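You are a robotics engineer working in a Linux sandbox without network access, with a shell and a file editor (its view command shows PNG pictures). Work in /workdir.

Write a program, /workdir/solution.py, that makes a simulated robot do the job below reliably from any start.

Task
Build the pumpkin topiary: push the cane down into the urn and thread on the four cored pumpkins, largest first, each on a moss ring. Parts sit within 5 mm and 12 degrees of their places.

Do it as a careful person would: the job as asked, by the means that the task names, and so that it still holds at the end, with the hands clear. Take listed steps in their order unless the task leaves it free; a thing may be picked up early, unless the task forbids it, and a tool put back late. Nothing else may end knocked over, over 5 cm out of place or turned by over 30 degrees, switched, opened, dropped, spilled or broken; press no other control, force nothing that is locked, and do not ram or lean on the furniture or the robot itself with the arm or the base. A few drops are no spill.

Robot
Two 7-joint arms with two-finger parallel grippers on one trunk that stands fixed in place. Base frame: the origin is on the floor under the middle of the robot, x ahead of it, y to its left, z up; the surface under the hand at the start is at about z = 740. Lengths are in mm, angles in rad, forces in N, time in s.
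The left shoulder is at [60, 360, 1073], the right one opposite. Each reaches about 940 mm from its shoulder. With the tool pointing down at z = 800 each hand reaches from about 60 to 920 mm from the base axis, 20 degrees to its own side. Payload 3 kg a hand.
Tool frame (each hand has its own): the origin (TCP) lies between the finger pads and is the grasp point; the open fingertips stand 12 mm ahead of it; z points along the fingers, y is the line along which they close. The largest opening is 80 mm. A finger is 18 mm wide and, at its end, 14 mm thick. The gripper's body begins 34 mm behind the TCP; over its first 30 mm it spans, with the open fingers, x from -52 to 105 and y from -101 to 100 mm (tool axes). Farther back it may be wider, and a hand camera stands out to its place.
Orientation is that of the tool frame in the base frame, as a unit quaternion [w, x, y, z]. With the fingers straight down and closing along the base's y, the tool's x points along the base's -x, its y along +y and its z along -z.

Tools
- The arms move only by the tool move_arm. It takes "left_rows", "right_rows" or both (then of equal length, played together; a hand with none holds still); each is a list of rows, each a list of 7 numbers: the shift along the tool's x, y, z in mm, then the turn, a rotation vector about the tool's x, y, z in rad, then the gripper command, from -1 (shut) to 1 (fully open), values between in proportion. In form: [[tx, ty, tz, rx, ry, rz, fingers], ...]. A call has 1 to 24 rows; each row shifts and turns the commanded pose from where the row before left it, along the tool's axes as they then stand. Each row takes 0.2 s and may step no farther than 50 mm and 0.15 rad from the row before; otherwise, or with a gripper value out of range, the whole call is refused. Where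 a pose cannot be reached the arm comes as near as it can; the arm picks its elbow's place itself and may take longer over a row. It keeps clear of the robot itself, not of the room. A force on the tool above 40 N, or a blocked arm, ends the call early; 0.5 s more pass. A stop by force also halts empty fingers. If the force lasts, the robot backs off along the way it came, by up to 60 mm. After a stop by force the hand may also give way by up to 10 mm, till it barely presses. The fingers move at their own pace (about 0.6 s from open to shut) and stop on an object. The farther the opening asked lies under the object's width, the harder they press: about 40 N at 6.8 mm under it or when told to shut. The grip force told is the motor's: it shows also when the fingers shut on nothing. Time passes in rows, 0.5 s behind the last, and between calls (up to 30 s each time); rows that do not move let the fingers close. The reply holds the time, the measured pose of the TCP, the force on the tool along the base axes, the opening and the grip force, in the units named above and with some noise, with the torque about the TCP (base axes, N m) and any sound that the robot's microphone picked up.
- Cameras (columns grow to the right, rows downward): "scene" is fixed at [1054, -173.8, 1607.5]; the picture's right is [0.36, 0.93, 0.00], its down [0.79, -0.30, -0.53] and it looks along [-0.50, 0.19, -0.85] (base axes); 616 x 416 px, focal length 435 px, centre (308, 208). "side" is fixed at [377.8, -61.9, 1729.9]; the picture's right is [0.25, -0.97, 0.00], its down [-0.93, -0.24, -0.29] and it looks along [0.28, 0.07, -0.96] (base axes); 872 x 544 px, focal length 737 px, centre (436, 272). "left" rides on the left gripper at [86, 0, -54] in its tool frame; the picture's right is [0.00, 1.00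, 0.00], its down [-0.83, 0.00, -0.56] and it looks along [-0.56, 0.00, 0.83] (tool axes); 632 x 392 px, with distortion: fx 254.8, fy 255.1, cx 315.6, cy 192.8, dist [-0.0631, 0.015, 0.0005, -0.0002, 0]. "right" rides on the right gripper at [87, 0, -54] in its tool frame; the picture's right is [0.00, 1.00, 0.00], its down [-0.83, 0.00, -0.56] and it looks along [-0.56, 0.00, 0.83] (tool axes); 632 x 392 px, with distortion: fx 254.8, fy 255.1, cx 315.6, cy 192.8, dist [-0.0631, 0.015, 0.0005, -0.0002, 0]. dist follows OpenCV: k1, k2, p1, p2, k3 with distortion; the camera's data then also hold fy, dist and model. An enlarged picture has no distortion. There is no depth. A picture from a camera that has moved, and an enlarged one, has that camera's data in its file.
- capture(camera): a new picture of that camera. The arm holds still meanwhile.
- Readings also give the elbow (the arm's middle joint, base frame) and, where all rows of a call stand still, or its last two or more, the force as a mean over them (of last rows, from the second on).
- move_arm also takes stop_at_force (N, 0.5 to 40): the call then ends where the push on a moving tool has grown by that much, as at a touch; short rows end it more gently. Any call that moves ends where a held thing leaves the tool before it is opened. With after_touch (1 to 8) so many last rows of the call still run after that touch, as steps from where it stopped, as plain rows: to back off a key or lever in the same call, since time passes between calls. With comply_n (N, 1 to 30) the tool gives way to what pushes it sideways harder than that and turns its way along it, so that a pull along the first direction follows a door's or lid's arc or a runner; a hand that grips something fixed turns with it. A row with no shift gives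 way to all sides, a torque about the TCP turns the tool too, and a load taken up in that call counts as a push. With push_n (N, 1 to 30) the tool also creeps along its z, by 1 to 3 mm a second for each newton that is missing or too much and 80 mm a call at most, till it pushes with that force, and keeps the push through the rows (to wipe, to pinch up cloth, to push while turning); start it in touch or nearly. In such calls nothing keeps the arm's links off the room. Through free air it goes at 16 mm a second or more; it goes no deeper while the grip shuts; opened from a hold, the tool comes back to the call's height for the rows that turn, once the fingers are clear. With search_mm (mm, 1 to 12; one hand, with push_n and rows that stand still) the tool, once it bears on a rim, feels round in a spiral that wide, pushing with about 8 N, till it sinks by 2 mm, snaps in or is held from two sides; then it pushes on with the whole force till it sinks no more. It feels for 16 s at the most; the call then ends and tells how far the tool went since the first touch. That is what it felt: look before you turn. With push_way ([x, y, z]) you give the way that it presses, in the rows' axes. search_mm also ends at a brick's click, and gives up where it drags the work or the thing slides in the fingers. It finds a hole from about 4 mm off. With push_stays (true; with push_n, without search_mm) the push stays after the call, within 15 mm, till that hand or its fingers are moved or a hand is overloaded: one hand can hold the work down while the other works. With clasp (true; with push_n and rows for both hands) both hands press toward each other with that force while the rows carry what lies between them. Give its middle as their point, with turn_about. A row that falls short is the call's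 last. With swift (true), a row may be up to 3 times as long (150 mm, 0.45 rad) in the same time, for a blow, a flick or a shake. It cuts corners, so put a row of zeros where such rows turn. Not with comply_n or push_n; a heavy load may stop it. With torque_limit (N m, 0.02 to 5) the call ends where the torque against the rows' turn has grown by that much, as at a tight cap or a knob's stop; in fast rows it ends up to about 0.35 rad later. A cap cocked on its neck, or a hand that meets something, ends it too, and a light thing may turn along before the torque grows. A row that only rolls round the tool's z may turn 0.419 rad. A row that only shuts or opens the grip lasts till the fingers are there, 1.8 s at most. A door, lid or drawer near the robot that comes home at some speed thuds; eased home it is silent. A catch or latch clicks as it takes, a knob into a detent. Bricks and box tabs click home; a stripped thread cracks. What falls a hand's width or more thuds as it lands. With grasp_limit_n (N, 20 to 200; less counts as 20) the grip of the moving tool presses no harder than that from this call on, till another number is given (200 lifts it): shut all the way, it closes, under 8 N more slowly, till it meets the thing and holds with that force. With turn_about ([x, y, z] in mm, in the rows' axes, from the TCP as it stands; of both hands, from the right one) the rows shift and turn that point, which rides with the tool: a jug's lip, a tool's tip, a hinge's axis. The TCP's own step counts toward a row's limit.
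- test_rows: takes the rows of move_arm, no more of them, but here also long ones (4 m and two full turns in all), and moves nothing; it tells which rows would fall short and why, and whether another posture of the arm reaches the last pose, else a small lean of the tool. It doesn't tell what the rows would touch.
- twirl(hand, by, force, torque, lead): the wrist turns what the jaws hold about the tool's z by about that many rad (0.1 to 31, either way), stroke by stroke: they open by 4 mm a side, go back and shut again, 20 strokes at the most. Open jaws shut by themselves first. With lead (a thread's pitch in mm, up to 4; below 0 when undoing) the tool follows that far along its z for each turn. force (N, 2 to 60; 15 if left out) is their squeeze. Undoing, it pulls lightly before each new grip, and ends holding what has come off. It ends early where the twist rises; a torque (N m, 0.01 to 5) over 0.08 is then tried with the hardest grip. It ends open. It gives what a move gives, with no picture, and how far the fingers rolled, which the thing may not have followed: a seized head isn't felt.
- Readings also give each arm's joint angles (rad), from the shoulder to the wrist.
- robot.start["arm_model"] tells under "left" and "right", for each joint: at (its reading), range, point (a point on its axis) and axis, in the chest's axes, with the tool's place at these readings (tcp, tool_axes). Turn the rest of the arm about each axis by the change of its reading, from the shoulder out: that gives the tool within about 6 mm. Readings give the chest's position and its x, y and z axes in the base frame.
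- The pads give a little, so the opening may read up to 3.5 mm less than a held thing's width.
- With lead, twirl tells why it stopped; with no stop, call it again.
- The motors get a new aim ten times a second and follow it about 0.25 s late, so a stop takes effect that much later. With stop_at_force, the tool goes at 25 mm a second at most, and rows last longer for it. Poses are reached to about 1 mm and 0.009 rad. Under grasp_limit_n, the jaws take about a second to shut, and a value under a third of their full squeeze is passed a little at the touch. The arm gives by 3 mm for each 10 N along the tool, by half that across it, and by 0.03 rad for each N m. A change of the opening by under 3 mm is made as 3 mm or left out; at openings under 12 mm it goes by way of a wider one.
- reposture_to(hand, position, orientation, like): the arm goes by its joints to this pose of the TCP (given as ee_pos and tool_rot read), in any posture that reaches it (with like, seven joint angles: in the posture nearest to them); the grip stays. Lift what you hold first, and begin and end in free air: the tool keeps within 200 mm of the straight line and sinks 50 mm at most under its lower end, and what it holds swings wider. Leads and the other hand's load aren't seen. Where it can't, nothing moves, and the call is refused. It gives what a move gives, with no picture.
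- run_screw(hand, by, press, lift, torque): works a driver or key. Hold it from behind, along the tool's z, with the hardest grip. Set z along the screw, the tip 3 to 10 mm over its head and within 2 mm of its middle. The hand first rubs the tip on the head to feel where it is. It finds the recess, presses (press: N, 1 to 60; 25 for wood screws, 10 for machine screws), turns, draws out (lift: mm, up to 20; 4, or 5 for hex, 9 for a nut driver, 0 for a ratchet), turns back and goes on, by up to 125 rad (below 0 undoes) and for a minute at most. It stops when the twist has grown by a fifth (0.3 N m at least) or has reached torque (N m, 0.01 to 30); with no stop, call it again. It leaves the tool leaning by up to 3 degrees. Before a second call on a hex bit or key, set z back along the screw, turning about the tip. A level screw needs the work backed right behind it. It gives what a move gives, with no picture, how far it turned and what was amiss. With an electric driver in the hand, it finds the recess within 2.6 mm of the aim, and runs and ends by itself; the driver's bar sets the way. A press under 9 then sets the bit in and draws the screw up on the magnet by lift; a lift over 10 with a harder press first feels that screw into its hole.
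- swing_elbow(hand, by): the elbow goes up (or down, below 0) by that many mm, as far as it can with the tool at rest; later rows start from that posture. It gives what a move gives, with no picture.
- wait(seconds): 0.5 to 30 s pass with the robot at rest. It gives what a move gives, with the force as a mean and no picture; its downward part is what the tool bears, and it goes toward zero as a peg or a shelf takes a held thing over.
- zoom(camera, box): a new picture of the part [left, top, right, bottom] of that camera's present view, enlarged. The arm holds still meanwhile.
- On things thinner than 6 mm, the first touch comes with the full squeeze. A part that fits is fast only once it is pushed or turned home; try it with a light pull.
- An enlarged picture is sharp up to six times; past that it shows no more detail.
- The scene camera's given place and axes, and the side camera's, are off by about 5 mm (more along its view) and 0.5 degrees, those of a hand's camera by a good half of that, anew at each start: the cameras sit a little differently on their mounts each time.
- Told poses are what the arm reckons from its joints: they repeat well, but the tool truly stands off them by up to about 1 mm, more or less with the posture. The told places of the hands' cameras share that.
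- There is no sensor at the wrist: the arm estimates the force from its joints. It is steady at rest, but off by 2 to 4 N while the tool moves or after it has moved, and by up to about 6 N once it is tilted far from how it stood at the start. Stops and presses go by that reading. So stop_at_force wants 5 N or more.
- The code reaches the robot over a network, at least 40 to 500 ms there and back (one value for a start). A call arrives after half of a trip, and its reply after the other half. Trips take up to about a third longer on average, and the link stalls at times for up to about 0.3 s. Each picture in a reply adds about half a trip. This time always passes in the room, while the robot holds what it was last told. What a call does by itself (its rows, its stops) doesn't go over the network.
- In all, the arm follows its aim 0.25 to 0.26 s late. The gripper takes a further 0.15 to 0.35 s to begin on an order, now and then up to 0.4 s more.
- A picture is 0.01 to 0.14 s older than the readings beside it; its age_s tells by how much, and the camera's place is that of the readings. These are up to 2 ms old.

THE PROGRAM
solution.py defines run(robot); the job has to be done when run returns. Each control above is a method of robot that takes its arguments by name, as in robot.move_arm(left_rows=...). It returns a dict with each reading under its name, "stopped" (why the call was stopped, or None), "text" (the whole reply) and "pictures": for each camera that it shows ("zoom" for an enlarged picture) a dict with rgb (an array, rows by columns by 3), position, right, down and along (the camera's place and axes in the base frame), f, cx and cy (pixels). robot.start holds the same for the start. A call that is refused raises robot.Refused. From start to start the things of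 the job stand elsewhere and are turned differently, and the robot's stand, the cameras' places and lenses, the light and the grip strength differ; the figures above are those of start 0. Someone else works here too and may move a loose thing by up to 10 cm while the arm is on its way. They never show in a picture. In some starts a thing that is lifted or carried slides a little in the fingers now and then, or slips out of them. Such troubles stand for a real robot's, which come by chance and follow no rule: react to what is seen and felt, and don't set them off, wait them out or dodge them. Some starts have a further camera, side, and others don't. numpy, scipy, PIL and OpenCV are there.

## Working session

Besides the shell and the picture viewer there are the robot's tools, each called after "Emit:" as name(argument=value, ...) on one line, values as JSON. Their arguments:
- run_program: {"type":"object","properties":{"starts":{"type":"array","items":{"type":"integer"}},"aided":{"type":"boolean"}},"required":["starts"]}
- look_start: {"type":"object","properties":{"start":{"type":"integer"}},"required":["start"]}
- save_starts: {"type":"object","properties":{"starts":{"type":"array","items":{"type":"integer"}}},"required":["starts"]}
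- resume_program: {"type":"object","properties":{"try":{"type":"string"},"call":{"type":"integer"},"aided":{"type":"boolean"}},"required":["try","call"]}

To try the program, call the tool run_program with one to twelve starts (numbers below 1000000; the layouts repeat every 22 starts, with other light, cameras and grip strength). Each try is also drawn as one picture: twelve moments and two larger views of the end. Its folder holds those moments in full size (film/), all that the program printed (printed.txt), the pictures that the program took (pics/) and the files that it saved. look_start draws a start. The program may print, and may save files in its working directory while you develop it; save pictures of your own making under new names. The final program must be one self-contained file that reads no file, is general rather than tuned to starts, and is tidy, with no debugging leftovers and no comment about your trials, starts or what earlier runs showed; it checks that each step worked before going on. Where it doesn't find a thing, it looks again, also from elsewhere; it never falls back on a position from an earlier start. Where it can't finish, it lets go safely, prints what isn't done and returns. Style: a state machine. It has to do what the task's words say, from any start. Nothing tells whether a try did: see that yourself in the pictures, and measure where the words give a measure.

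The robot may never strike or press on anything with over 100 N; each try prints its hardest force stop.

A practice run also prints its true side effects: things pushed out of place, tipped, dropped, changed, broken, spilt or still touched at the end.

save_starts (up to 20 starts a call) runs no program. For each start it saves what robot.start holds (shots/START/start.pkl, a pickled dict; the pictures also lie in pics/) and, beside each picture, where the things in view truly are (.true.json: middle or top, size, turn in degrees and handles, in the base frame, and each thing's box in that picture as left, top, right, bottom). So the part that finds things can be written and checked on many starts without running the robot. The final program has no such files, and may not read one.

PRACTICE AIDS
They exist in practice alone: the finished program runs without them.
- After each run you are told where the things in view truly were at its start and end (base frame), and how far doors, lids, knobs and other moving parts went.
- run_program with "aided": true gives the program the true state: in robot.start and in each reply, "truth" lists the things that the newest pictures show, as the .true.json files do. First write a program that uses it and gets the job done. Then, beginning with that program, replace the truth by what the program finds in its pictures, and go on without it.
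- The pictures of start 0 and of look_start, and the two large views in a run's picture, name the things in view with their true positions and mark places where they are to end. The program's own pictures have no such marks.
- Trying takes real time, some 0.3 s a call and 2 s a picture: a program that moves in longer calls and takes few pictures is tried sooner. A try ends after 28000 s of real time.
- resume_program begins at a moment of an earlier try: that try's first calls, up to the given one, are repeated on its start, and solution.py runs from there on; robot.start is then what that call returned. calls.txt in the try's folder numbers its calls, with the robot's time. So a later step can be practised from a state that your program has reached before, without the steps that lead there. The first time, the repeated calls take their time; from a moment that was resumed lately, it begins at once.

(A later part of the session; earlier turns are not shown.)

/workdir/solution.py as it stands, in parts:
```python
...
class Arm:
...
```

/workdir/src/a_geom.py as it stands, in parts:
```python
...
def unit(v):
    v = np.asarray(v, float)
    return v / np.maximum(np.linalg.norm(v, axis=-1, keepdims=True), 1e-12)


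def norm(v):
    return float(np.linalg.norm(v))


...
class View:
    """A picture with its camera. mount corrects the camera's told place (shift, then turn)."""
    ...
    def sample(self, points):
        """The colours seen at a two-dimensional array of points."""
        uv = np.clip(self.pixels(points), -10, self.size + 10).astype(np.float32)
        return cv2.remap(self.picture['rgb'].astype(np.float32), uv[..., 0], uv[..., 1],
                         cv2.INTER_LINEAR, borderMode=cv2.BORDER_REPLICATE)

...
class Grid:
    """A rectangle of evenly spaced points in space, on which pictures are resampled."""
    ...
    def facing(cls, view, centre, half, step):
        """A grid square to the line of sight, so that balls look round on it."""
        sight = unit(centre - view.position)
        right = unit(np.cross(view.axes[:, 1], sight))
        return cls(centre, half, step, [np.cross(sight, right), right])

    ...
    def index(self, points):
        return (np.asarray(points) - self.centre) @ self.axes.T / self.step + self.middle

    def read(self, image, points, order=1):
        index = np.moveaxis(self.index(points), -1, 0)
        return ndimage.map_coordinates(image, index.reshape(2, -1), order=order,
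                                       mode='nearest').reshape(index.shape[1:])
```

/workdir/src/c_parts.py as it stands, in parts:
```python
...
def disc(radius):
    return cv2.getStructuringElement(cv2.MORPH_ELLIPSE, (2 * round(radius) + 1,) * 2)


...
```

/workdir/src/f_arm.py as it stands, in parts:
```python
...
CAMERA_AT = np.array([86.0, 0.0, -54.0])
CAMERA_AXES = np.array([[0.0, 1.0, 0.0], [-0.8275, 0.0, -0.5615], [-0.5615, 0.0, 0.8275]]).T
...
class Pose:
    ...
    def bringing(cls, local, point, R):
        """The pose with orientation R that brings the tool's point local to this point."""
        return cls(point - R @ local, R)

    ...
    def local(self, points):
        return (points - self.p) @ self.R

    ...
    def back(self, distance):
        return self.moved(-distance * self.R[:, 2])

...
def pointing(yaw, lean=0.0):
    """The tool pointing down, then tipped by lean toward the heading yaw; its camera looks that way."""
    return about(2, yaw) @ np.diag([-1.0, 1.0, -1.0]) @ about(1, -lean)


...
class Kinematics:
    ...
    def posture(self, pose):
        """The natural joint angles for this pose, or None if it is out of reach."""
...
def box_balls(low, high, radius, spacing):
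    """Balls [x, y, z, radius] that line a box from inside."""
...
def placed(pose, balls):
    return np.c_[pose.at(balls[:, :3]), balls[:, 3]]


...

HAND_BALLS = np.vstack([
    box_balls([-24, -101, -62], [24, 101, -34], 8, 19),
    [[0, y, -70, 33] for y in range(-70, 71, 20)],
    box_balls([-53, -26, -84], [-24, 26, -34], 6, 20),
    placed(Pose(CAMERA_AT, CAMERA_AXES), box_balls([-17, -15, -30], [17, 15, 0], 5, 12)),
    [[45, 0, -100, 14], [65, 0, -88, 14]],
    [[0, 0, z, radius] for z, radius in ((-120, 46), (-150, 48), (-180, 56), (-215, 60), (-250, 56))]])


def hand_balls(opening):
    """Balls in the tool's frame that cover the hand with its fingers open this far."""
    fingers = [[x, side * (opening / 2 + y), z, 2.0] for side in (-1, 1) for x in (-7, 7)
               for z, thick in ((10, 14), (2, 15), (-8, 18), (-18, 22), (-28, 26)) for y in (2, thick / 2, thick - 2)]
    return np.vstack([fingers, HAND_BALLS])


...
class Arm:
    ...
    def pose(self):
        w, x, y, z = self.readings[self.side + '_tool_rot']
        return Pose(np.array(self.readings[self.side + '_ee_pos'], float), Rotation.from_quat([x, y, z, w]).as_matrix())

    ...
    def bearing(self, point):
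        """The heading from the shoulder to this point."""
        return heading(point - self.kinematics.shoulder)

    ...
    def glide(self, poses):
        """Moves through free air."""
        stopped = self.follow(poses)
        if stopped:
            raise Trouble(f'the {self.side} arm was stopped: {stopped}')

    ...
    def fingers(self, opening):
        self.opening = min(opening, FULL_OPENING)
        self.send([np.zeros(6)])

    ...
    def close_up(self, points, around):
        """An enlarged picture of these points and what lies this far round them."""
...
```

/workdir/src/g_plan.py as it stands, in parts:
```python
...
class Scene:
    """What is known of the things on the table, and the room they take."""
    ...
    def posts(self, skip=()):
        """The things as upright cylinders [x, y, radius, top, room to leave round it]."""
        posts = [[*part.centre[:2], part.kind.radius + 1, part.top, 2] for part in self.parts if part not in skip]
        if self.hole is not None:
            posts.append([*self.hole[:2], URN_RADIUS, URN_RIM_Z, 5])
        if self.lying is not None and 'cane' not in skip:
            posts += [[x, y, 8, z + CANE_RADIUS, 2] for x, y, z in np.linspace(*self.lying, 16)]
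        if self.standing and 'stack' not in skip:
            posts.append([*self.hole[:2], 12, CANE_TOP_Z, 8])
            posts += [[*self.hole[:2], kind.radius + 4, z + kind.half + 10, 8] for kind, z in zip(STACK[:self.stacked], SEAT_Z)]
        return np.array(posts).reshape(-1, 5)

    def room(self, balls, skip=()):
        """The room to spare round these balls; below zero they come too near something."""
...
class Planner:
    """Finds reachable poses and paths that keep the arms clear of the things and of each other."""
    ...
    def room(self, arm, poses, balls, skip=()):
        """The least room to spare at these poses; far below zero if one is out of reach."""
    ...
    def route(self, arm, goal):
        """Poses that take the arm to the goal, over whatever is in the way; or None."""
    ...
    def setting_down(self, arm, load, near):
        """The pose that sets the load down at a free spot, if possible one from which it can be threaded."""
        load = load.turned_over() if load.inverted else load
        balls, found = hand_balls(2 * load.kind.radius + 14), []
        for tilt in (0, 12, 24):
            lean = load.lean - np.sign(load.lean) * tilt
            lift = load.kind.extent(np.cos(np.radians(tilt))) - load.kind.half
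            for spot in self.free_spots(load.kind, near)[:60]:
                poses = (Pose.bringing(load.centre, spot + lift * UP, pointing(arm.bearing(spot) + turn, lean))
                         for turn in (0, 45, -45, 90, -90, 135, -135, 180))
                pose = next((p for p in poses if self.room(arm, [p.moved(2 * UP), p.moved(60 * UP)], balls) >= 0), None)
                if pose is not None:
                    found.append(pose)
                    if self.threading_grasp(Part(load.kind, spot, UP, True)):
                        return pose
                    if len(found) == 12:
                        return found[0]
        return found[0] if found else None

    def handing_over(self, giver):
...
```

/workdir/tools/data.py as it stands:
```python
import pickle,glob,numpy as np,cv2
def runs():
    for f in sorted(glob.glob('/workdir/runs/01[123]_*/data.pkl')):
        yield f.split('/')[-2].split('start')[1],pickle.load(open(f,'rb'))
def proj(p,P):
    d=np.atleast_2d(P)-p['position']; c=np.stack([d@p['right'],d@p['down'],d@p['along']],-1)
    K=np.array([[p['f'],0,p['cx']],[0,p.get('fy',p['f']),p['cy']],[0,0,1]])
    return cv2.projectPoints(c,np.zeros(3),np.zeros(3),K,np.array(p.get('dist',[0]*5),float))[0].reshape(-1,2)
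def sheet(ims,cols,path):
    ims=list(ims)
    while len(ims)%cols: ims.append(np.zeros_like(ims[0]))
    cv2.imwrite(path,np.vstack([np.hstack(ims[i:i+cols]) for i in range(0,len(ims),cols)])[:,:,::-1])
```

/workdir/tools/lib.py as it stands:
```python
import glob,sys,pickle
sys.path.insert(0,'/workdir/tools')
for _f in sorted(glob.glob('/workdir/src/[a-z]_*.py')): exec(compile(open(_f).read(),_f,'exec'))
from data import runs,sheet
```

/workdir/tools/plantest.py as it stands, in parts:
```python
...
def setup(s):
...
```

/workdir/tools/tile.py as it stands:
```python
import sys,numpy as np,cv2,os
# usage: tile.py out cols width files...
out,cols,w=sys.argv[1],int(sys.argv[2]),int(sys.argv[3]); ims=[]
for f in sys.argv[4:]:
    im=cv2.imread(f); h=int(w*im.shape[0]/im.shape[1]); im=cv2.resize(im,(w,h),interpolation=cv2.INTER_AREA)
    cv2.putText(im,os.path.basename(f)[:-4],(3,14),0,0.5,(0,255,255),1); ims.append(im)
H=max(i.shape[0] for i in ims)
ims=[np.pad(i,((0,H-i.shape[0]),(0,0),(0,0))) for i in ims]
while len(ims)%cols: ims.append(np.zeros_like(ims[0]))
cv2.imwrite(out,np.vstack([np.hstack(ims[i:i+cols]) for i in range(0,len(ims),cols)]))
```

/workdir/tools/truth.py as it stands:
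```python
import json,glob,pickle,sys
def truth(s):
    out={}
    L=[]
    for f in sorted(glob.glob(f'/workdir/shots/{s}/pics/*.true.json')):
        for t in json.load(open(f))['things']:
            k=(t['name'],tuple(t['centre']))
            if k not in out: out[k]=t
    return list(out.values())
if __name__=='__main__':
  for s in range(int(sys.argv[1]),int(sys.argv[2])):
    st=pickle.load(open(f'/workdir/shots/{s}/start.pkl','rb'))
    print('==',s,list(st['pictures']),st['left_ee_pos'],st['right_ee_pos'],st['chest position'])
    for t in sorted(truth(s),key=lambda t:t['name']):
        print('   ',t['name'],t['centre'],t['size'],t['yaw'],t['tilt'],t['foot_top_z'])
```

```bash
cd /workdir; python3 tools/tile.py view/t.png 2 800 shots/38/pics/000_scene.png shots/20/pics/000_scene.png shots/8/pics/000_scene.png shots/18/pics/000_scene.png; python3 tools/truth.py 38 39; python3 tools/truth.py 20 21;python3 tools/truth.py 8 9
```

```text
== 38 ['scene', 'right', 'left', 'side'] [576.6, 321.5, 1015.0] [509.6, -154.2, 1105.2] [0.1, -0.1, 1073.1]
    folded blue t-shirt [763.0, -313.0, 771.0] [189.0, 229.0, 21.0] -89.0 0 [761.0, 782.0]
    garden cane [612.0, 87.0, 768.0] [8.0, 8.0, 223.0] 97.0 90 [764.0, 772.0]
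    iron urn [712.0, -19.0, 782.0] [96.0, 96.0, 60.0] 68.0 0 [752.0, 812.0]
    large cored pumpkin [854.0, -126.0, 771.0] [60.0, 60.0, 39.0] 158.0 0 [752.0, 791.0]
    medium cored pumpkin [749.0, 253.0, 769.0] [53.0, 53.0, 35.0] 132.0 0 [752.0, 787.0]
    moss ring [577.0, 289.0, 759.0] [46.0, 44.0, 15.0] -14.0 0 [752.0, 767.0]
    moss ring [663.0, 164.0, 759.0] [46.0, 44.0, 15.0] 4.0 0 [752.0, 767.0]
    moss ring [820.0, 8.0, 759.0] [46.0, 44.0, 15.0] -91.0 0 [752.0, 767.0]
    moss ring [692.0, -144.0, 759.0] [46.0, 44.0, 15.0] 23.0 0 [752.0, 767.0]
    small cored pumpkin [812.0, 349.0, 767.0] [46.0, 46.0, 31.0] 112.0 0 [752.0, 783.0]
    stemmed cored pumpkin [600.0, -77.0, 771.0] [40.0, 40.0, 38.0] 13.0 0 [752.0, 790.0]
    topiary board [712.0, 92.0, 754.0] [520.0, 270.0, 29.0] -87.0 0 [740.0, 769.0]
== 20 ['scene', 'right', 'left', 'side'] [577.9, 160.1, 1040.7] [479.6, -213.6, 1039.3] [-0.1, -0.1, 1072.9]
    garden cane [612.0, -62.0, 768.0] [8.0, 8.0, 223.0] 29.0 90 [764.0, 772.0]
    iron urn [691.0, -92.0, 782.0] [96.0, 96.0, 60.0] 92.0 0 [752.0, 812.0]
    large cored pumpkin [757.0, -292.0, 771.0] [60.0, 60.0, 39.0] -32.0 0 [752.0, 791.0]
    medium cored pumpkin [722.0, 48.0, 769.0] [53.0, 53.0, 35.0] -126.0 0 [752.0, 787.0]
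    moss ring [774.0, 184.0, 759.0] [46.0, 44.0, 15.0] 2.0 0 [752.0, 767.0]
    moss ring [568.0, 93.0, 757.0] [46.0, 44.0, 15.0] -138.0 35 [733.0, 781.0]
    moss ring [593.0, -249.0, 759.0] [46.0, 44.0, 15.0] 48.0 0 [752.0, 767.0]
    moss ring [793.0, -56.0, 759.0] [46.0, 44.0, 15.0] 63.0 0 [752.0, 767.0]
    small cored pumpkin [645.0, 217.0, 758.0] [46.0, 46.0, 31.0] -62.0 28 [732.0, 785.0]
    stemmed cored pumpkin [799.0, 60.0, 771.0] [40.0, 40.0, 38.0] -15.0 0 [752.0, 790.0]
    topiary board [712.0, -60.0, 754.0] [520.0, 270.0, 29.0] -89.0 0 [740.0, 769.0]
== 8 ['scene', 'right', 'left', 'side'] [451.4, 328.4, 1051.9] [671.8, -148.3, 1108.9] [-0.0, -0.0, 1072.8]
    folded blue t-shirt [763.0, -313.0, 771.0] [189.0, 229.0, 21.0] -89.0 0 [761.0, 782.0]
    folded blue t-shirt [761.0, -310.0, 750.0] [189.0, 229.0, 21.0] -91.0 0 [738.0, 762.0]
    garden cane [615.0, 90.0, 768.0] [8.0, 8.0, 223.0] 174.0 90 [764.0, 772.0]
    iron urn [782.0, 68.0, 782.0] [96.0, 96.0, 60.0] -86.0 0 [752.0, 812.0]
    large cored pumpkin [743.0, -125.0, 771.0] [60.0, 60.0, 39.0] 12.0 0 [752.0, 791.0]
    medium cored pumpkin [561.0, 344.0, 761.0] [53.0, 53.0, 35.0] 18.0 27 [730.0, 791.0]
    moss ring [670.0, 182.0, 759.0] [46.0, 44.0, 15.0] 178.0 0 [752.0, 767.0]
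    moss ring [744.0, -28.0, 759.0] [46.0, 44.0, 15.0] 40.0 0 [752.0, 767.0]
    moss ring [573.0, 123.0, 756.0] [46.0, 44.0, 15.0] 94.0 32 [737.0, 775.0]
    moss ring [568.0, 53.0, 755.0] [46.0, 44.0, 15.0] 12.0 25 [737.0, 773.0]
    small cored pumpkin [795.0, 268.0, 767.0] [46.0, 46.0, 31.0] 0.0 0 [752.0, 783.0]
    stemmed cored pumpkin [777.0, 188.0, 771.0] [40.0, 40.0, 38.0] 110.0 0 [752.0, 790.0]
    topiary board [715.0, 90.0, 754.0] [520.0, 270.0, 29.0] -90.0 0 [740.0, 769.0]
```

View /workdir/view/t.png

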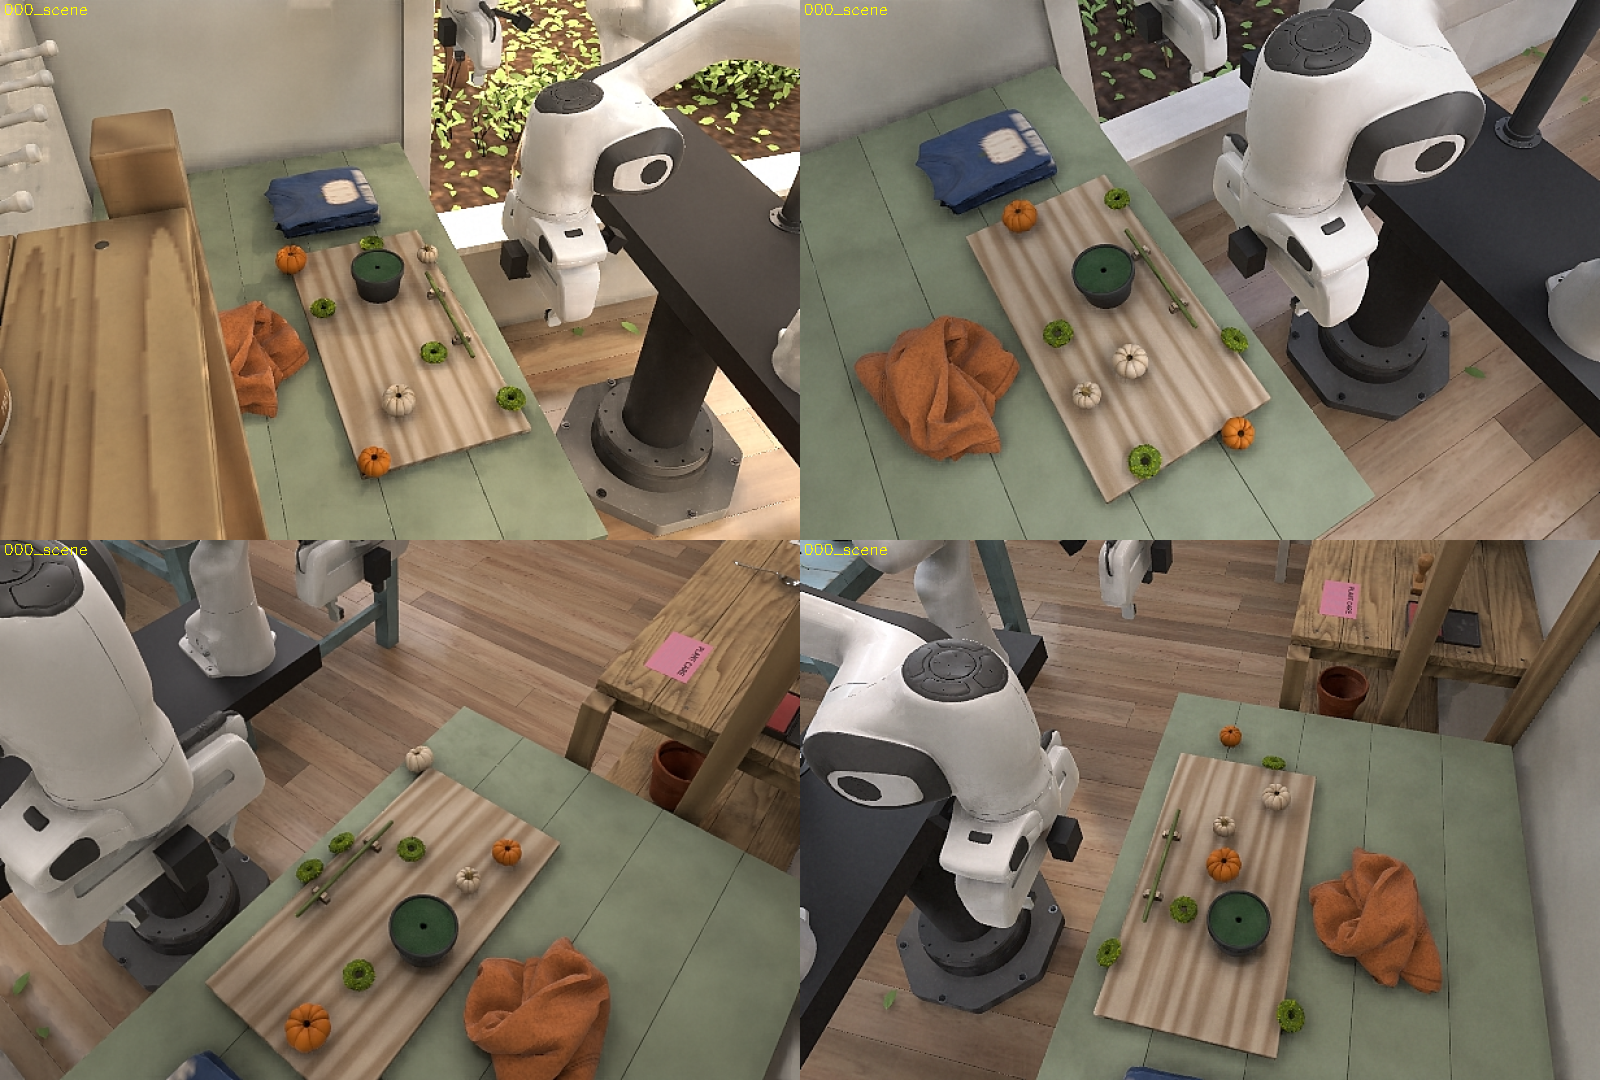

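```bash
cd /workdir; cat > /tmp/d.py <<'E'
import sys; sys.argv=sys.argv[:1]
exec(open('/workdir/tools/plantest.py').read())
for s,c in((16,[820,8]),(20,[793,-56])):
    S,P,arms=setup(s); p=min(S.parts,key=lambda p:norm(p.centre[:2]-c))
    for arm in arms:
        print(s,arm.side)
        for lean in (-45,-30,-15,-8,0,12,24,33):
            row=''
            for turn in range(-180,180,15):
                R=pointing(arm.bearing(p.centre)+turn,lean); low=np.clip(-2*R[2,0],-1,1); pose=Pose.bringing(np.array([low*4,0,7.]),p.centre,R)
                r=min(S.room(placed(q,hand_balls(55)),[p]) for q in(pose,pose.back(25),pose.back(70)))
                ok=arm.kinematics.posture(pose) is not None and arm.kinematics.posture(pose.back(70)) is not None
                row+=f'{r:4.0f}'+('*' if ok else ' ')
            print(f'{lean:4d}',row)
E
python3 /tmp/d.py
```

```text
16 left
 -45  -33* -33* -34* -34* -34* -33  -34  -39  -31  -17   -2  -11  -10   -6   -1   -4   -2   -3   -0   -6  -17* -28* -39  -38 
 -30  -21* -21* -22* -21* -22  -20  -25  -29  -29  -21  -12   -0   -0   -0   -0   -0   -0   -0   -0   -8  -19  -29  -29  -29 
 -15   -7* -11   -9   -9  -11   -5  -17  -22  -22  -19  -13   -0   -0   -0   -0   -0   -0   -0   -0  -13  -18  -22  -22  -21 
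  -8   -0   -3   -1   -0   -3    0  -12  -19  -19  -19  -15   -5    0    0    0    0    0    0   -1  -15  -19  -19  -19  -17 
   0    1    1    1    1    1    1   -7  -16  -16  -16  -16  -11    1   -3   -3   -3   -3   -1   -7  -16  -16  -16  -16  -11 
  12   -0   -0   -0   -0   -0   -0   -0  -14  -17  -21  -21  -19   -4  -24  -24  -24  -24   -4  -15  -21  -21  -21  -14   -2 
  24   -0   -0  -14  -24  -25  -20   -7  -13  -19  -26* -26* -26* -16* -25* -46* -46* -30  -14  -22  -26  -26  -19  -13   -0 
  33   -0  -13  -31  -44  -46  -40  -24   -5  -17  -30* -31* -31* -24* -25* -53* -58* -30  -23  -27  -31  -31  -28  -10   -2 
16 right
 -45  -34* -33  -33  -39* -39  -28  -15   -6  -12   -7   -2   -4   -2   -4   -2   -0   -9  -19  -35  -39  -33  -33* -34* -34*
 -30  -23* -19  -22  -29  -29  -27  -14   -3   -0   -0   -0   -0   -0   -0   -0   -0  -13  -21  -29  -29  -22  -19* -23* -21*
 -15  -10  -10  -10  -22  -22  -22  -18  -13   -0   -0   -0   -0   -0   -0   -0   -5  -14  -22  -22  -22  -14   -7  -11   -8 
  -8   -2   -3   -3  -19  -19  -19  -17  -15    0    0    0    0    0    0    0  -10  -17  -19  -19  -19   -8   -1   -3   -0 
   0    1    1    1  -16  -16  -16  -16  -16   -2   -3   -3   -3   -3   -3    1  -16  -16  -16  -16  -16   -2    1    1    1 
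  12   -0   -0   -0   -7  -16  -21  -21  -21  -11   -9  -24  -24  -24  -19   -7  -21  -21  -21  -17  -14   -0   -0   -0   -0 
  24  -26  -25  -16   -0  -13  -19  -26  -26  -19  -12  -35* -46* -46* -20* -18* -26  -26  -26  -18   -8   -0   -0   -4  -18 
  33  -45  -46  -34  -17  -14  -22  -31  -31  -24  -22* -35* -56* -47* -20* -24* -31* -31  -27  -20   -1   -1   -0  -22  -36 
20 left
 -45  -33* -33* -34* -34* -34  -33  -33  -39  -39  -28  -17   -2   -1   -3   -2  -12   -9   -4  -13  -10   -5  -19* -35  -39 
 -30  -24* -20* -24* -23* -23  -23  -22  -29  -29  -29  -17   -6   -0   -0   -0   -4   -0   -1   -3   -0  -13  -21  -29  -29 
 -15  -16   -9  -11  -11  -11  -11  -11  -22  -22  -22  -18  -13   -0   -0   -0   -0   -0   -0   -0   -5  -14  -22  -22  -22 
  -8  -11   -4   -6   -3   -5   -6   -4  -19  -19  -19  -17  -15    0    0    0    0    0    0    0  -11  -17  -19  -19  -19 
   0   -6   -0   -2    1    0   -2    1  -16  -16  -16  -16  -16   -6   -3   -3   -3   -3   -3    1  -16  -16  -16  -16  -16 
  12   -0   -0   -0   -0   -0   -0   -0   -7  -16  -21  -21  -21  -14   -9  -24  -24  -24  -22   -8  -21  -21  -21  -17  -14 
  24  -10  -22  -25  -22  -10   -0   -0  -16  -21  -19  -26* -26* -21* -14* -35* -46  -46  -23  -18  -26  -26  -26  -19  -11 
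  33  -29  -43  -46  -42  -27   -2   -5  -16  -23  -22* -31* -31* -26* -23* -35* -54* -49  -22  -24  -31  -31  -28  -15   -4 
20 right
 -45  -34* -34  -33* -33* -39* -37* -20   -9   -0   -3   -3   -3  -14   -7  -10  -12   -5  -16  -28  -39* -39* -33* -33* -34*
 -30  -23* -24  -20  -23* -29* -29* -21  -13   -0   -0   -0   -2   -4   -0   -3   -0   -5  -16  -28  -29* -29* -22* -22* -23*
 -15  -11* -11* -10  -14  -22* -22* -22  -16   -7   -0   -0   -0   -0   -0   -0   -0  -13  -18  -22  -22* -22* -11* -11* -11*
  -8   -3*  -6*  -4  -10  -19  -19* -19  -17  -12    0    0    0    0    0    0    0  -15  -17  -19  -19* -19*  -5*  -6*  -5*
   0    1   -2   -0   -4  -16  -16  -16  -16  -16    1   -3   -3   -3   -3   -3   -4  -16  -16  -16  -16  -16    1   -2   -0 
  12   -0   -0   -0   -0  -14  -17  -21  -21* -21*  -9* -20* -24* -24* -24* -10* -13* -21* -21* -21  -17   -9   -0   -0   -0 
  24  -18   -3   -0   -1  -21  -19  -26  -26* -26* -18* -21* -46* -46* -36* -14* -20* -26* -26* -21  -13   -2  -18  -25  -25 
  33  -36  -20   -5   -1  -25  -18  -27  -31* -31* -24* -21* -48* -55* -36* -23* -25* -31* -31* -22  -14  -19  -35  -46  -46 
```

```bash
cd /workdir; cat > tools/build.py <<'E'
"""build.py [extra files]: src/* (+ extra dev files) -> solution.py"""
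import glob,sys
text=''.join(open(f).read().rstrip('\n')+'\n\n\n' for f in sorted(glob.glob('/workdir/src/[a-z]_*.py'))+sys.argv[1:])
open('/workdir/solution.py','w').write(text.rstrip('\n')+'\n')
E
cat > tools/exp_hand.py <<'E'
def run(robot):
    import pickle
    rd=dict(robot.start); L,R=[Arm(robot,h,rd) for h in('left','right')]; S=Scene(); P=Planner(S,[L,R]); out=[]
    L.glide(P.route(L,Pose(np.array([380,330,1130.]),pointing(0))))
    c=np.array([600,-120,1000.])
    R.glide(P.route(R,Pose(c,pointing(0)))); R.fingers(55)
    # camera looks along -y horizontally
    Rl=pointing(90,-(90+34))
    path=P.route(L,Pose.bringing(CAMERA_AT,c+[0,420,45],Rl)); print(path is not None)
    L.glide(path)
    for yaw,lean in((0,0),(90,0),(-90,0),(-90,80),(45,0)):
        g=Pose.bringing(np.array([0,0,-45.]),c+[0,0,45],pointing(yaw,lean) if lean==0 else pointing(90,80))
        path=P.route(R,g)
        if path is None: print('no route',yaw,lean); continue
        R.glide(path); print(yaw,lean,norm(R.pose.p-g.p),R.joints,R.kinematics.posture(g))
        v=L.close_up(c+[0,0,45],105); out.append((v.picture,R.pose.p,R.pose.R))
    pickle.dump(out,open('hand.pkl','wb'))
E
python3 tools/build.py tools/exp_hand.py
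```

```text
(no output)
```

Emit:
run_program(starts=[2], aided=true)

```text
start 2: the program crashed; ended at 6 s after 3 calls; force stops 0; side effects: none; picture: runs/013_start2/film.png
truly, at the start (base frame, mm): iron urn middle [741.0, -70.0, 782.0], turned 87.0 degrees; moss ring middle [671.0, 127.0, 759.0], turned -166.0 degrees; large cored pumpkin middle [667.0, -183.0, 771.0], turned -81.0 degrees; moss ring middle [685.0, 65.0, 759.0], turned -90.0 degrees; medium cored pumpkin middle [564.0, 131.0, 762.0], turned -9.0 degrees; moss ring middle [602.0, -305.0, 759.0], turned 6.0 degrees; small cored pumpkin middle [596.0, 213.0, 761.0], turned 66.0 degrees; moss ring middle [757.0, 36.0, 759.0], turned 133.0 degrees; stemmed cored pumpkin middle [830.0, 8.0, 771.0], turned 174.0 degrees; garden cane middle [615.0, -60.0, 768.0], turned 172.0 degrees; index card middle [836.0, 590.0, 881.0], turned -90.0 degrees; folded blue t-shirt middle [763.0, -463.0, 771.0], turned -89.0 degrees; topiary board middle [715.0, -60.0, 754.0], turned -90.0 degrees; folded blue t-shirt middle [761.0, -460.0, 750.0], turned -91.0 degrees
truly, at the end (base frame, mm): iron urn middle [741.0, -70.0, 782.0], turned 87.0 degrees; moss ring middle [671.0, 127.0, 759.0], turned -166.0 degrees; large cored pumpkin middle [667.0, -183.0, 771.0], turned -81.0 degrees; moss ring middle [685.0, 65.0, 759.0], turned -90.0 degrees; medium cored pumpkin middle [564.0, 131.0, 762.0], turned -9.0 degrees; moss ring middle [602.0, -305.0, 759.0], turned 6.0 degrees; small cored pumpkin middle [596.0, 213.0, 761.0], turned 66.0 degrees; moss ring middle [757.0, 36.0, 759.0], turned 133.0 degrees; stemmed cored pumpkin middle [830.0, 8.0, 771.0], turned 174.0 degrees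; garden cane middle [615.0, -60.0, 768.0], turned 172.0 degrees; topiary board middle [715.0, -60.0, 754.0], turned -90.0 degrees; folded blue t-shirt middle [763.0, -463.0, 771.0], turned -89.0 degrees; orange t-shirt middle [977.0, -76.0, 766.0], its own corners (two of the hem, then the upper outer ends) [[995.0, -84.0, 741.0], [961.0, -26.0, 741.0], [939.0, 10.0, 745.0], [1043.0, -149.0, 741.0]], the middle of its top edge [977.0, 38.0, 741.0], 24% lying open
False
Traceback (most recent call last):
  File "solution.py", line 1218, in run
    L.glide(path)
    ~~~~~~~^^^^^^
  File "solution.py", line 866, in glide
    stopped = self.follow(poses)
  File "solution.py", line 854, in follow
    for goal in poses:
                ^^^^^
TypeError: 'NoneType' object is not iterable
```

```bash
cd /workdir; sed -i 's/Rl=pointing(90,-(90+34))/Rl=pointing(-90,45)/; s/c+\[0,420,45\]/c+[0,380,45]/' tools/exp_hand.py; sed -i 's/pointing(90,80))/pointing(90,80))/' tools/exp_hand.py; python3 tools/build.py tools/exp_hand.py; cat > /tmp/d.py <<'E'
exec(open('/workdir/tools/lib.py').read())
import types
st=pickle.load(open(f'/workdir/shots/2/start.pkl','rb')); robot=types.SimpleNamespace(start=st)
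L,R=[Arm(robot,h,dict(st)) for h in('left','right')]
c=np.array([600,-120,1000.])
for lean in(35,45,56): print(L.kinematics.posture(Pose.bringing(CAMERA_AT,c+[0,380,45],pointing(-90,lean))))
E
python3 /tmp/d.py
```

```text
[ 0.02135677  0.064846    0.19651664  2.11652036  0.73776604  0.95775632
 -1.79095591]
[-0.06073547  0.05642336  0.22565126  2.11530719  0.91893928  1.04761338
 -1.92232322]
[-0.15200518  0.05748433  0.25092354  2.11461895  1.09171834  1.17008031
 -2.04221474]
```

Emit:
run_program(starts=[2], aided=true)

```text
start 2: the program ran to its end; ended at 26 s after 12 calls; force stops 0; side effects: none; picture: runs/014_start2/film.png
truly, at the start (base frame, mm): iron urn middle [741.0, -70.0, 782.0], turned 87.0 degrees; moss ring middle [671.0, 127.0, 759.0], turned -166.0 degrees; large cored pumpkin middle [667.0, -183.0, 771.0], turned -81.0 degrees; moss ring middle [685.0, 65.0, 759.0], turned -90.0 degrees; medium cored pumpkin middle [564.0, 131.0, 762.0], turned -9.0 degrees; moss ring middle [602.0, -305.0, 759.0], turned 6.0 degrees; small cored pumpkin middle [596.0, 213.0, 761.0], turned 66.0 degrees; moss ring middle [757.0, 36.0, 759.0], turned 133.0 degrees; stemmed cored pumpkin middle [830.0, 8.0, 771.0], turned 174.0 degrees; garden cane middle [615.0, -60.0, 768.0], turned 172.0 degrees; index card middle [836.0, 590.0, 881.0], turned -90.0 degrees; folded blue t-shirt middle [763.0, -463.0, 771.0], turned -89.0 degrees; topiary board middle [715.0, -60.0, 754.0], turned -90.0 degrees; folded blue t-shirt middle [761.0, -460.0, 750.0], turned -91.0 degrees
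truly, at the end (base frame, mm): iron urn middle [741.0, -70.0, 782.0], turned 87.0 degrees; moss ring middle [671.0, 127.0, 759.0], turned -166.0 degrees; large cored pumpkin middle [667.0, -183.0, 771.0], turned -81.0 degrees; moss ring middle [685.0, 65.0, 759.0], turned -90.0 degrees; medium cored pumpkin middle [564.0, 131.0, 762.0], turned -9.0 degrees; moss ring middle [602.0, -305.0, 759.0], turned 6.0 degrees; small cored pumpkin middle [596.0, 213.0, 761.0], turned 66.0 degrees; moss ring middle [757.0, 36.0, 759.0], turned 133.0 degrees; stemmed cored pumpkin middle [830.0, 8.0, 771.0], turned 174.0 degrees; garden cane middle [615.0, -60.0, 768.0], turned 172.0 degrees; topiary board middle [715.0, -60.0, 754.0], turned -90.0 degrees; orange t-shirt middle [977.0, -76.0, 766.0], its own corners (two of the hem, then the upper outer ends) [[995.0, -84.0, 741.0], [961.0, -26.0, 741.0], [939.0, 10.0, 745.0], [1043.0, -149.0, 741.0]], the middle of its top edge [977.0, 38.0, 741.0], 24% lying open; folded blue t-shirt middle [763.0, -463.0, 771.0], turned -89.0 degrees
True
0 0 0.6164414002968995 [ 0.232  0.204  0.195  1.998 -0.049  0.942  0.454] [ 4.18301574e-01  2.01209365e-01  5.93361006e-05  1.99873998e+00
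 -4.12369605e-05  9.41732673e-01  4.18306906e-01]
90 0 0.8660254037844436 [ 0.099  0.215  0.335  1.995 -0.091  0.948 -1.098] [ 4.18222861e-01  2.01280885e-01  2.55825770e-05  1.99863794e+00
 -3.26728667e-05  9.41763127e-01 -1.15260613e+00]
no route -90 0
-90 80 1.237076413130754 [-0.346  0.307  0.578  2.119  1.489  1.173 -2.36 ] [-0.17877189  0.28609631  0.39607002  2.11538495  1.51983192  1.22618461
 -2.36490527]
45 0 1.0 [ 0.15   0.209  0.283  1.997 -0.068  0.944 -0.325] [ 4.18255890e-01  2.01206790e-01  3.97894830e-05  1.99874361e+00
 -3.61931524e-05  9.41731805e-01 -3.67158995e-01]
```

```bash
cd /workdir; cat > /tmp/d.py <<'E'
exec(open('/workdir/tools/lib.py').read())
M=pickle.load(open('tools/mounts.pkl','rb'))[('2','left')]; M=M[0] if isinstance(M,tuple) else M
ims=[]
for i,(pic,p,R) in enumerate(pickle.load(open('runs/014_start2/hand.pkl','rb'))):
    v=View(pic,M); pose=Pose(p,R); c=pose.at([0,0,-45]); g=Grid.facing(v,c,[110,130],0.3)
    im=np.ascontiguousarray(np.clip(v.sample(g.points)*1.2,0,255).astype(np.uint8))
    m=np.zeros(g.shape,np.uint8); n=unit(c-v.position)
    for b in placed(pose,hand_balls(55)):
        k=((c-v.position)@n)/((b[:3]-v.position)@n); q=v.position+(b[:3]-v.position)*k; ix=g.index(q)
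        cv2.circle(m,(int(ix[1]),int(ix[0])),int(b[3]*k/g.step),1,-1)
    m=cv2.morphologyEx(m,cv2.MORPH_CLOSE,disc(12))
    cv2.drawContours(im,cv2.findContours(m,cv2.RETR_EXTERNAL,cv2.CHAIN_APPROX_NONE)[0],-1,(255,0,0),1)
    ims.append(im); print(pose.local(v.position))
sheet(ims,2,'view/t.png')
E
python3 /tmp/d.py
```

```text
[  1.46356105 375.74433303 -46.44779353]
[-375.40618627   -2.27415414  -48.10992063]
[-66.27954202   4.43324376 326.06819895]
[-265.95869432  264.79131783  -46.14152858]
```

View /workdir/view/t.png

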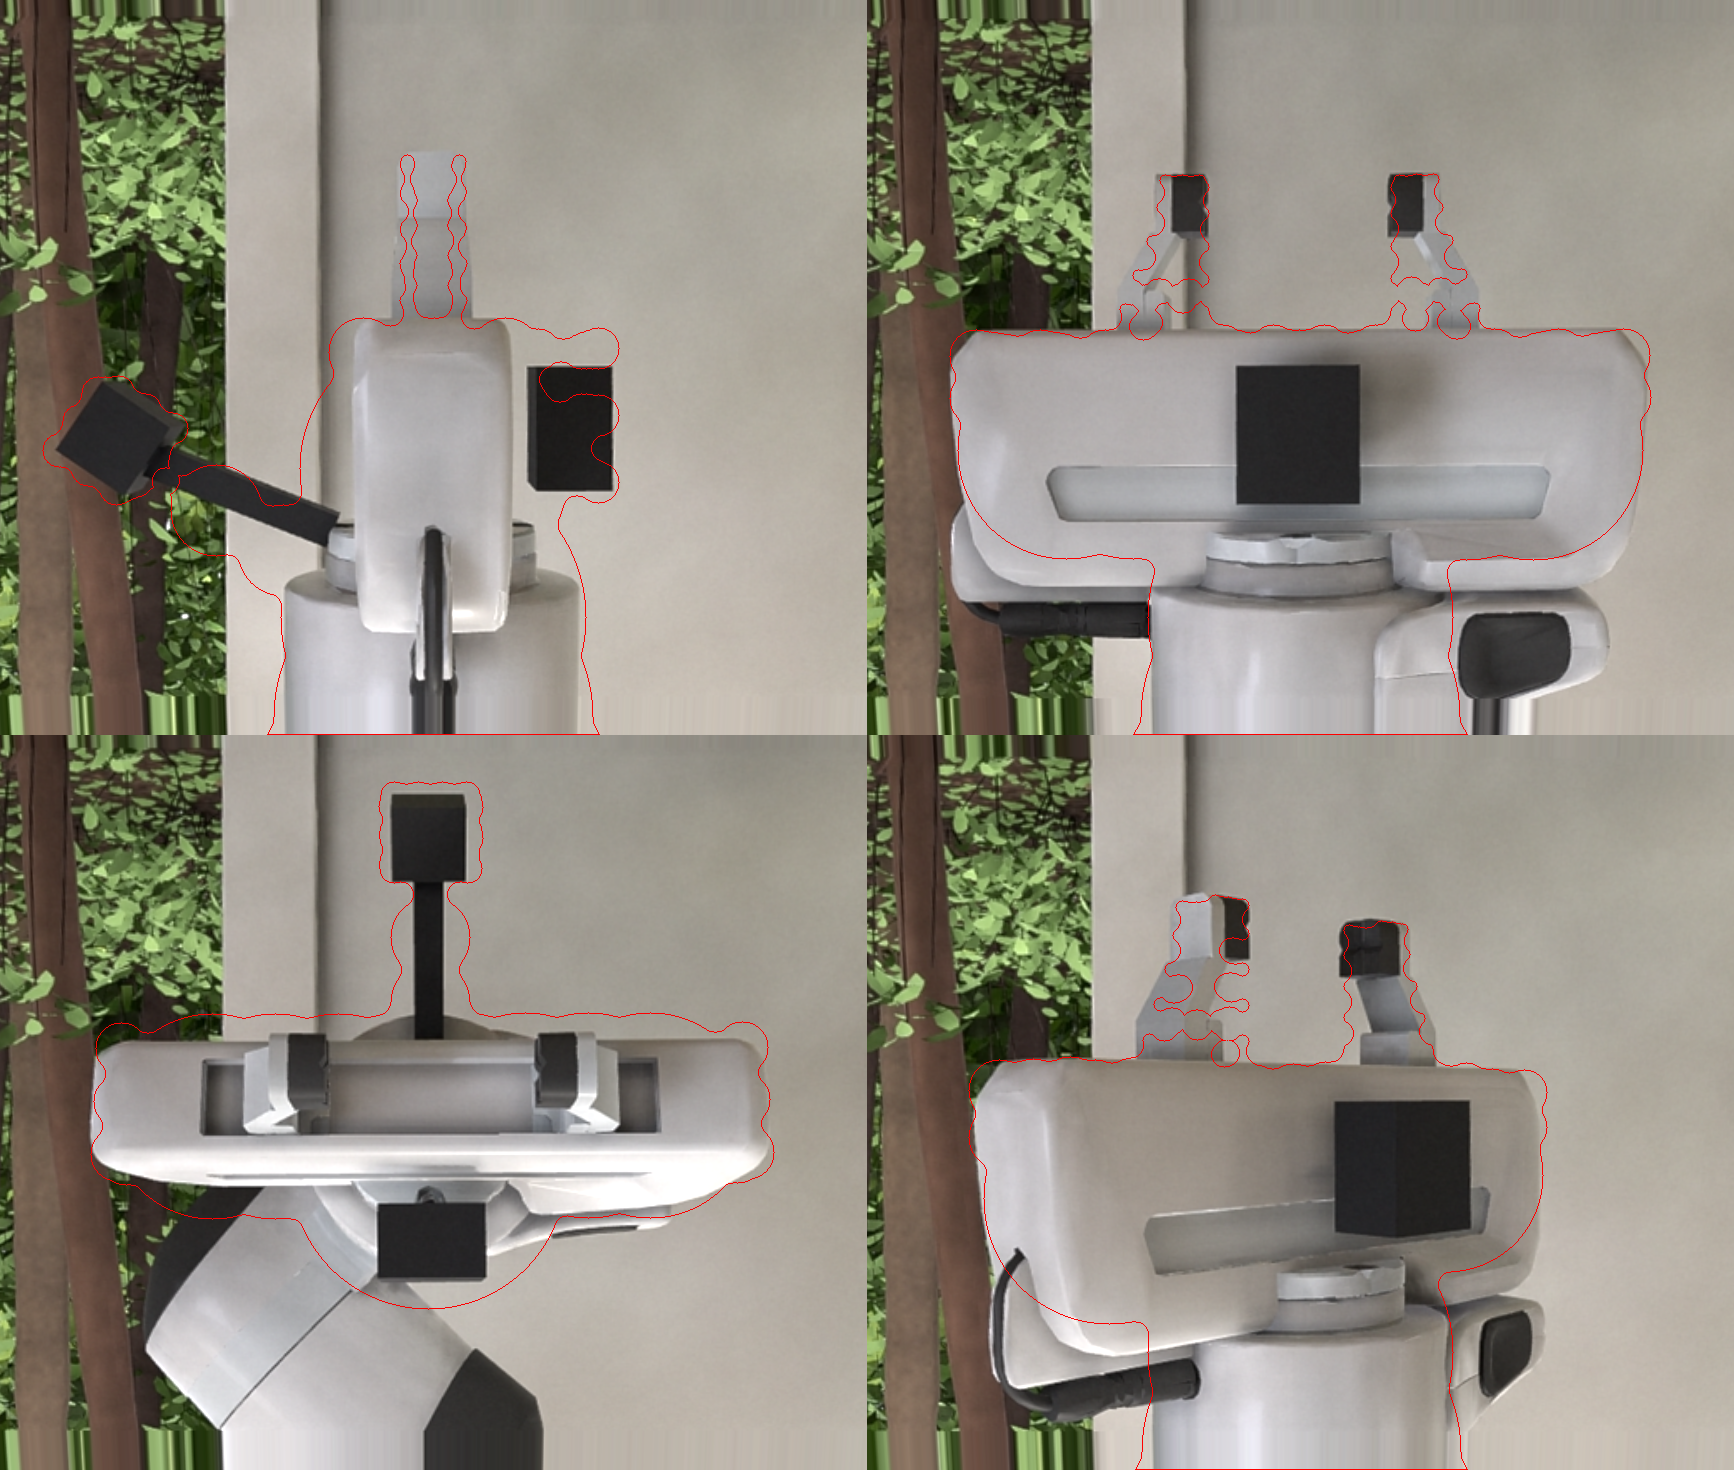

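```bash
cd /workdir; python3 - <<'E'
p='src/f_arm.py'; s=open(p).read()
a=s.index("HAND_BALLS = np.vstack(["); b=s.index("def hand_balls(")
s=s[:a]+'''HAND_BALLS = np.vstack([
    box_balls([-20, -101, -62], [20, 101, -34], 7, 14),
    [[0, y, z, 28 - abs(y) / 10] for y in range(-80, 81, 20) for z in (-72, -95)],
    box_balls([-53, -17, -82], [-27, 17, -44], 4, 12),
    placed(Pose(CAMERA_AT, CAMERA_AXES), box_balls([-13, -12, -27], [13, 12, 0], 3, 10)),
    np.linspace([82, 0, -72, 6], [30, 0, -93, 6], 8),
    [[0, y, -128, 22] for y in (-80, -55, 55, 80)],
    [[0, 0, z, radius] for z, radius in ((-135, 46), (-160, 48), (-185, 56), (-215, 60), (-250, 56))]])


'''+s[b:]
open(p,'w').write(s)
p='src/g_plan.py'; s=open(p).read()
s=s.replace("URN_RADIUS, URN_RIM_Z, 5])","URN_RADIUS, URN_RIM_Z, 3])")
s=s.replace("""                    if len(found) == 12:
                        return found[0]
        return found[0] if found else None
""","""                    if len(found) == 20:
                        break
            if found:
                return found[0]
        return None
""")
open(p,'w').write(s)
E
python3 /tmp/d.py
(python3 tools/plantest.py $(seq 0 10) > /tmp/a.txt 2>&1 & python3 tools/plantest.py $(seq 11 21) > /tmp/b.txt 2>&1; wait); cat /tmp/a.txt /tmp/b.txt
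```

```text
[  1.46356105 375.74433303 -46.44779353]
[-375.40618627   -2.27415414  -48.10992063]
[-66.27954202   4.43324376 326.06819895]
[-265.95869432  264.79131783  -46.14152858]
0 [mel-15/5] [smr24/2] cane r 12 250 | mol8/100 lar2/-100 mor8/-100 mer2/-100 mor8/-100 sml2/100 mor8/-100 str5/-100 8.0 95
1 [mel-0/7] cane r 0 250 | mor8/-100 lar2/-100 mor8/-100 mer7/-100 mor8/-100 smr2/-100 [mor54/8 t12] mor8/-100 str5/-100 10.4 95
2 [mel0/5] [sml-15/5] cane r 12 250 | mol8/130 lar10/-100 mol8/130 mel5/130 mor8/-100 smr2/-100 mol8/130 stl5/130 7.4 95
3 [mel-15/2] [mor48/5 t12] cane l 0 110 | mol8/100 lal2/100 mol8/100 mel2/100 mol8/100 sml2/100 mol8/100 stl7/100 7.0 99
4 [mor-15/7] cane r 12 250 | mol8/130 lar2/-100 mol8/130 mel2/130 mor8/-100 sml2/130 mor8/-100 str5/-100 4.9 95
5 [mol-0/7] cane l 12 110 | mol8/100 lar2/-100 mor8/-100 mel2/100 mor8/-100 sml2/100 mol8/100 stl5/100 4.3 95
6 [mor48/8 t12] [str-15/5] cane l 12 110 | mol8/100 lar2/-130 mol8/100 mel5/100 mor8/-130 sml2/100 mol8/100 str5/-130 9.0 95
7 [mol-0/7] [mel-15/2] cane r 12 250 | mor8/-100 lar2/-100 mor8/-100 mer2/-100 mol8/100 sml2/100 [mol33/8] mor8/-100 stl5/100 8.7 95
8 [mel-15/2] [mor0/10] [mol0/2 t24] cane l 0 110 | mol10/100 lar2/-130 mor8/-130 mel2/100 mor8/-130 sml2/100 mol8/100 stl5/100 5.9 95
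9 [mel-15/2] [sml12/2] cane l 12 110 | mol8/100 lar7/-100 mol8/100 mel2/100 mol8/100 sml2/100 mor8/-100 str5/-100 11.3 95
10 [mel48/2 t12] cane l 12 110 | mol8/100 lar2/-130 mol8/100 mel5/100 mor8/-130 sml2/100 mor8/-130 str5/-130 3.8 95
11 [mol0/7] [mor48/8 t12] cane l 12 110 | mol8/100 lar5/-130 mol8/100 mel2/100 mor8/-130 sml2/100 mor8/-130 str5/-130 6.3 95
12 cane r 12 250 | mol8/100 lar2/-100 mol8/100 mel2/100 mol8/100 sml2/100 mor8/-100 str5/-100 3.9 95
13 [mol-0/5] cane r 0 250 | mor8/-100 lar2/-100 mor8/-100 [mel12/2] mer7/-100 mor8/-100 smr7/-100 mor8/-100 str5/-100 4.6 95
14 [lar54/2 t12] cane l 12 110 | mol8/100 lar5/-130 mol8/100 mel2/100 mol8/100 sml2/100 mor8/-130 str5/-130 7.3 95
15 [lar54/2 t12] cane l 12 110 | mol8/100 lal5/100 mol8/100 mer2/-130 mol8/100 sml2/100 mor8/-130 str5/-130 7.7 95
16 [mol-15/8] cane r 0 250 | mol8/100 lar2/-100 mol8/100 mel2/100 mol8/100 sml2/100 mol8/100 str5/-100 11.1 95
17 cane l 12 110 | mol8/100 lar2/-130 mol8/100 mel2/100 mol8/100 sml2/100 mol8/100 str5/-130 4.2 95
18 [mol0/7] [mor33/7] [sml-180/2 flip [635.   2. 910.]] [mor-15/5 t12] cane r 0 250 | mol8/130 lar7/-100 mol8/130 mel7/130 mor8/-100 smr2/-100 mol8/130 stl5/130 8.2 95
19 cane r 12 250 | mol8/100 lar5/-100 mor8/-100 mer2/-100 mor8/-100 sml2/100 mol8/100 str7/-100 3.4 99
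20 [mol-0/7] [sml-0/7] [mor12/8] cane r 22 250 | mol8/100 lar2/-100 mor8/-100 mer8/-100 mol8/100 sml2/100 mor8/-100 stl5/100 15.3 95
21 cane r 0 250 | mol8/130 lar2/-100 mol2/130 mel2/130 mol8/130 sml2/130 mor8/-100 str5/-100 3.5 95
```

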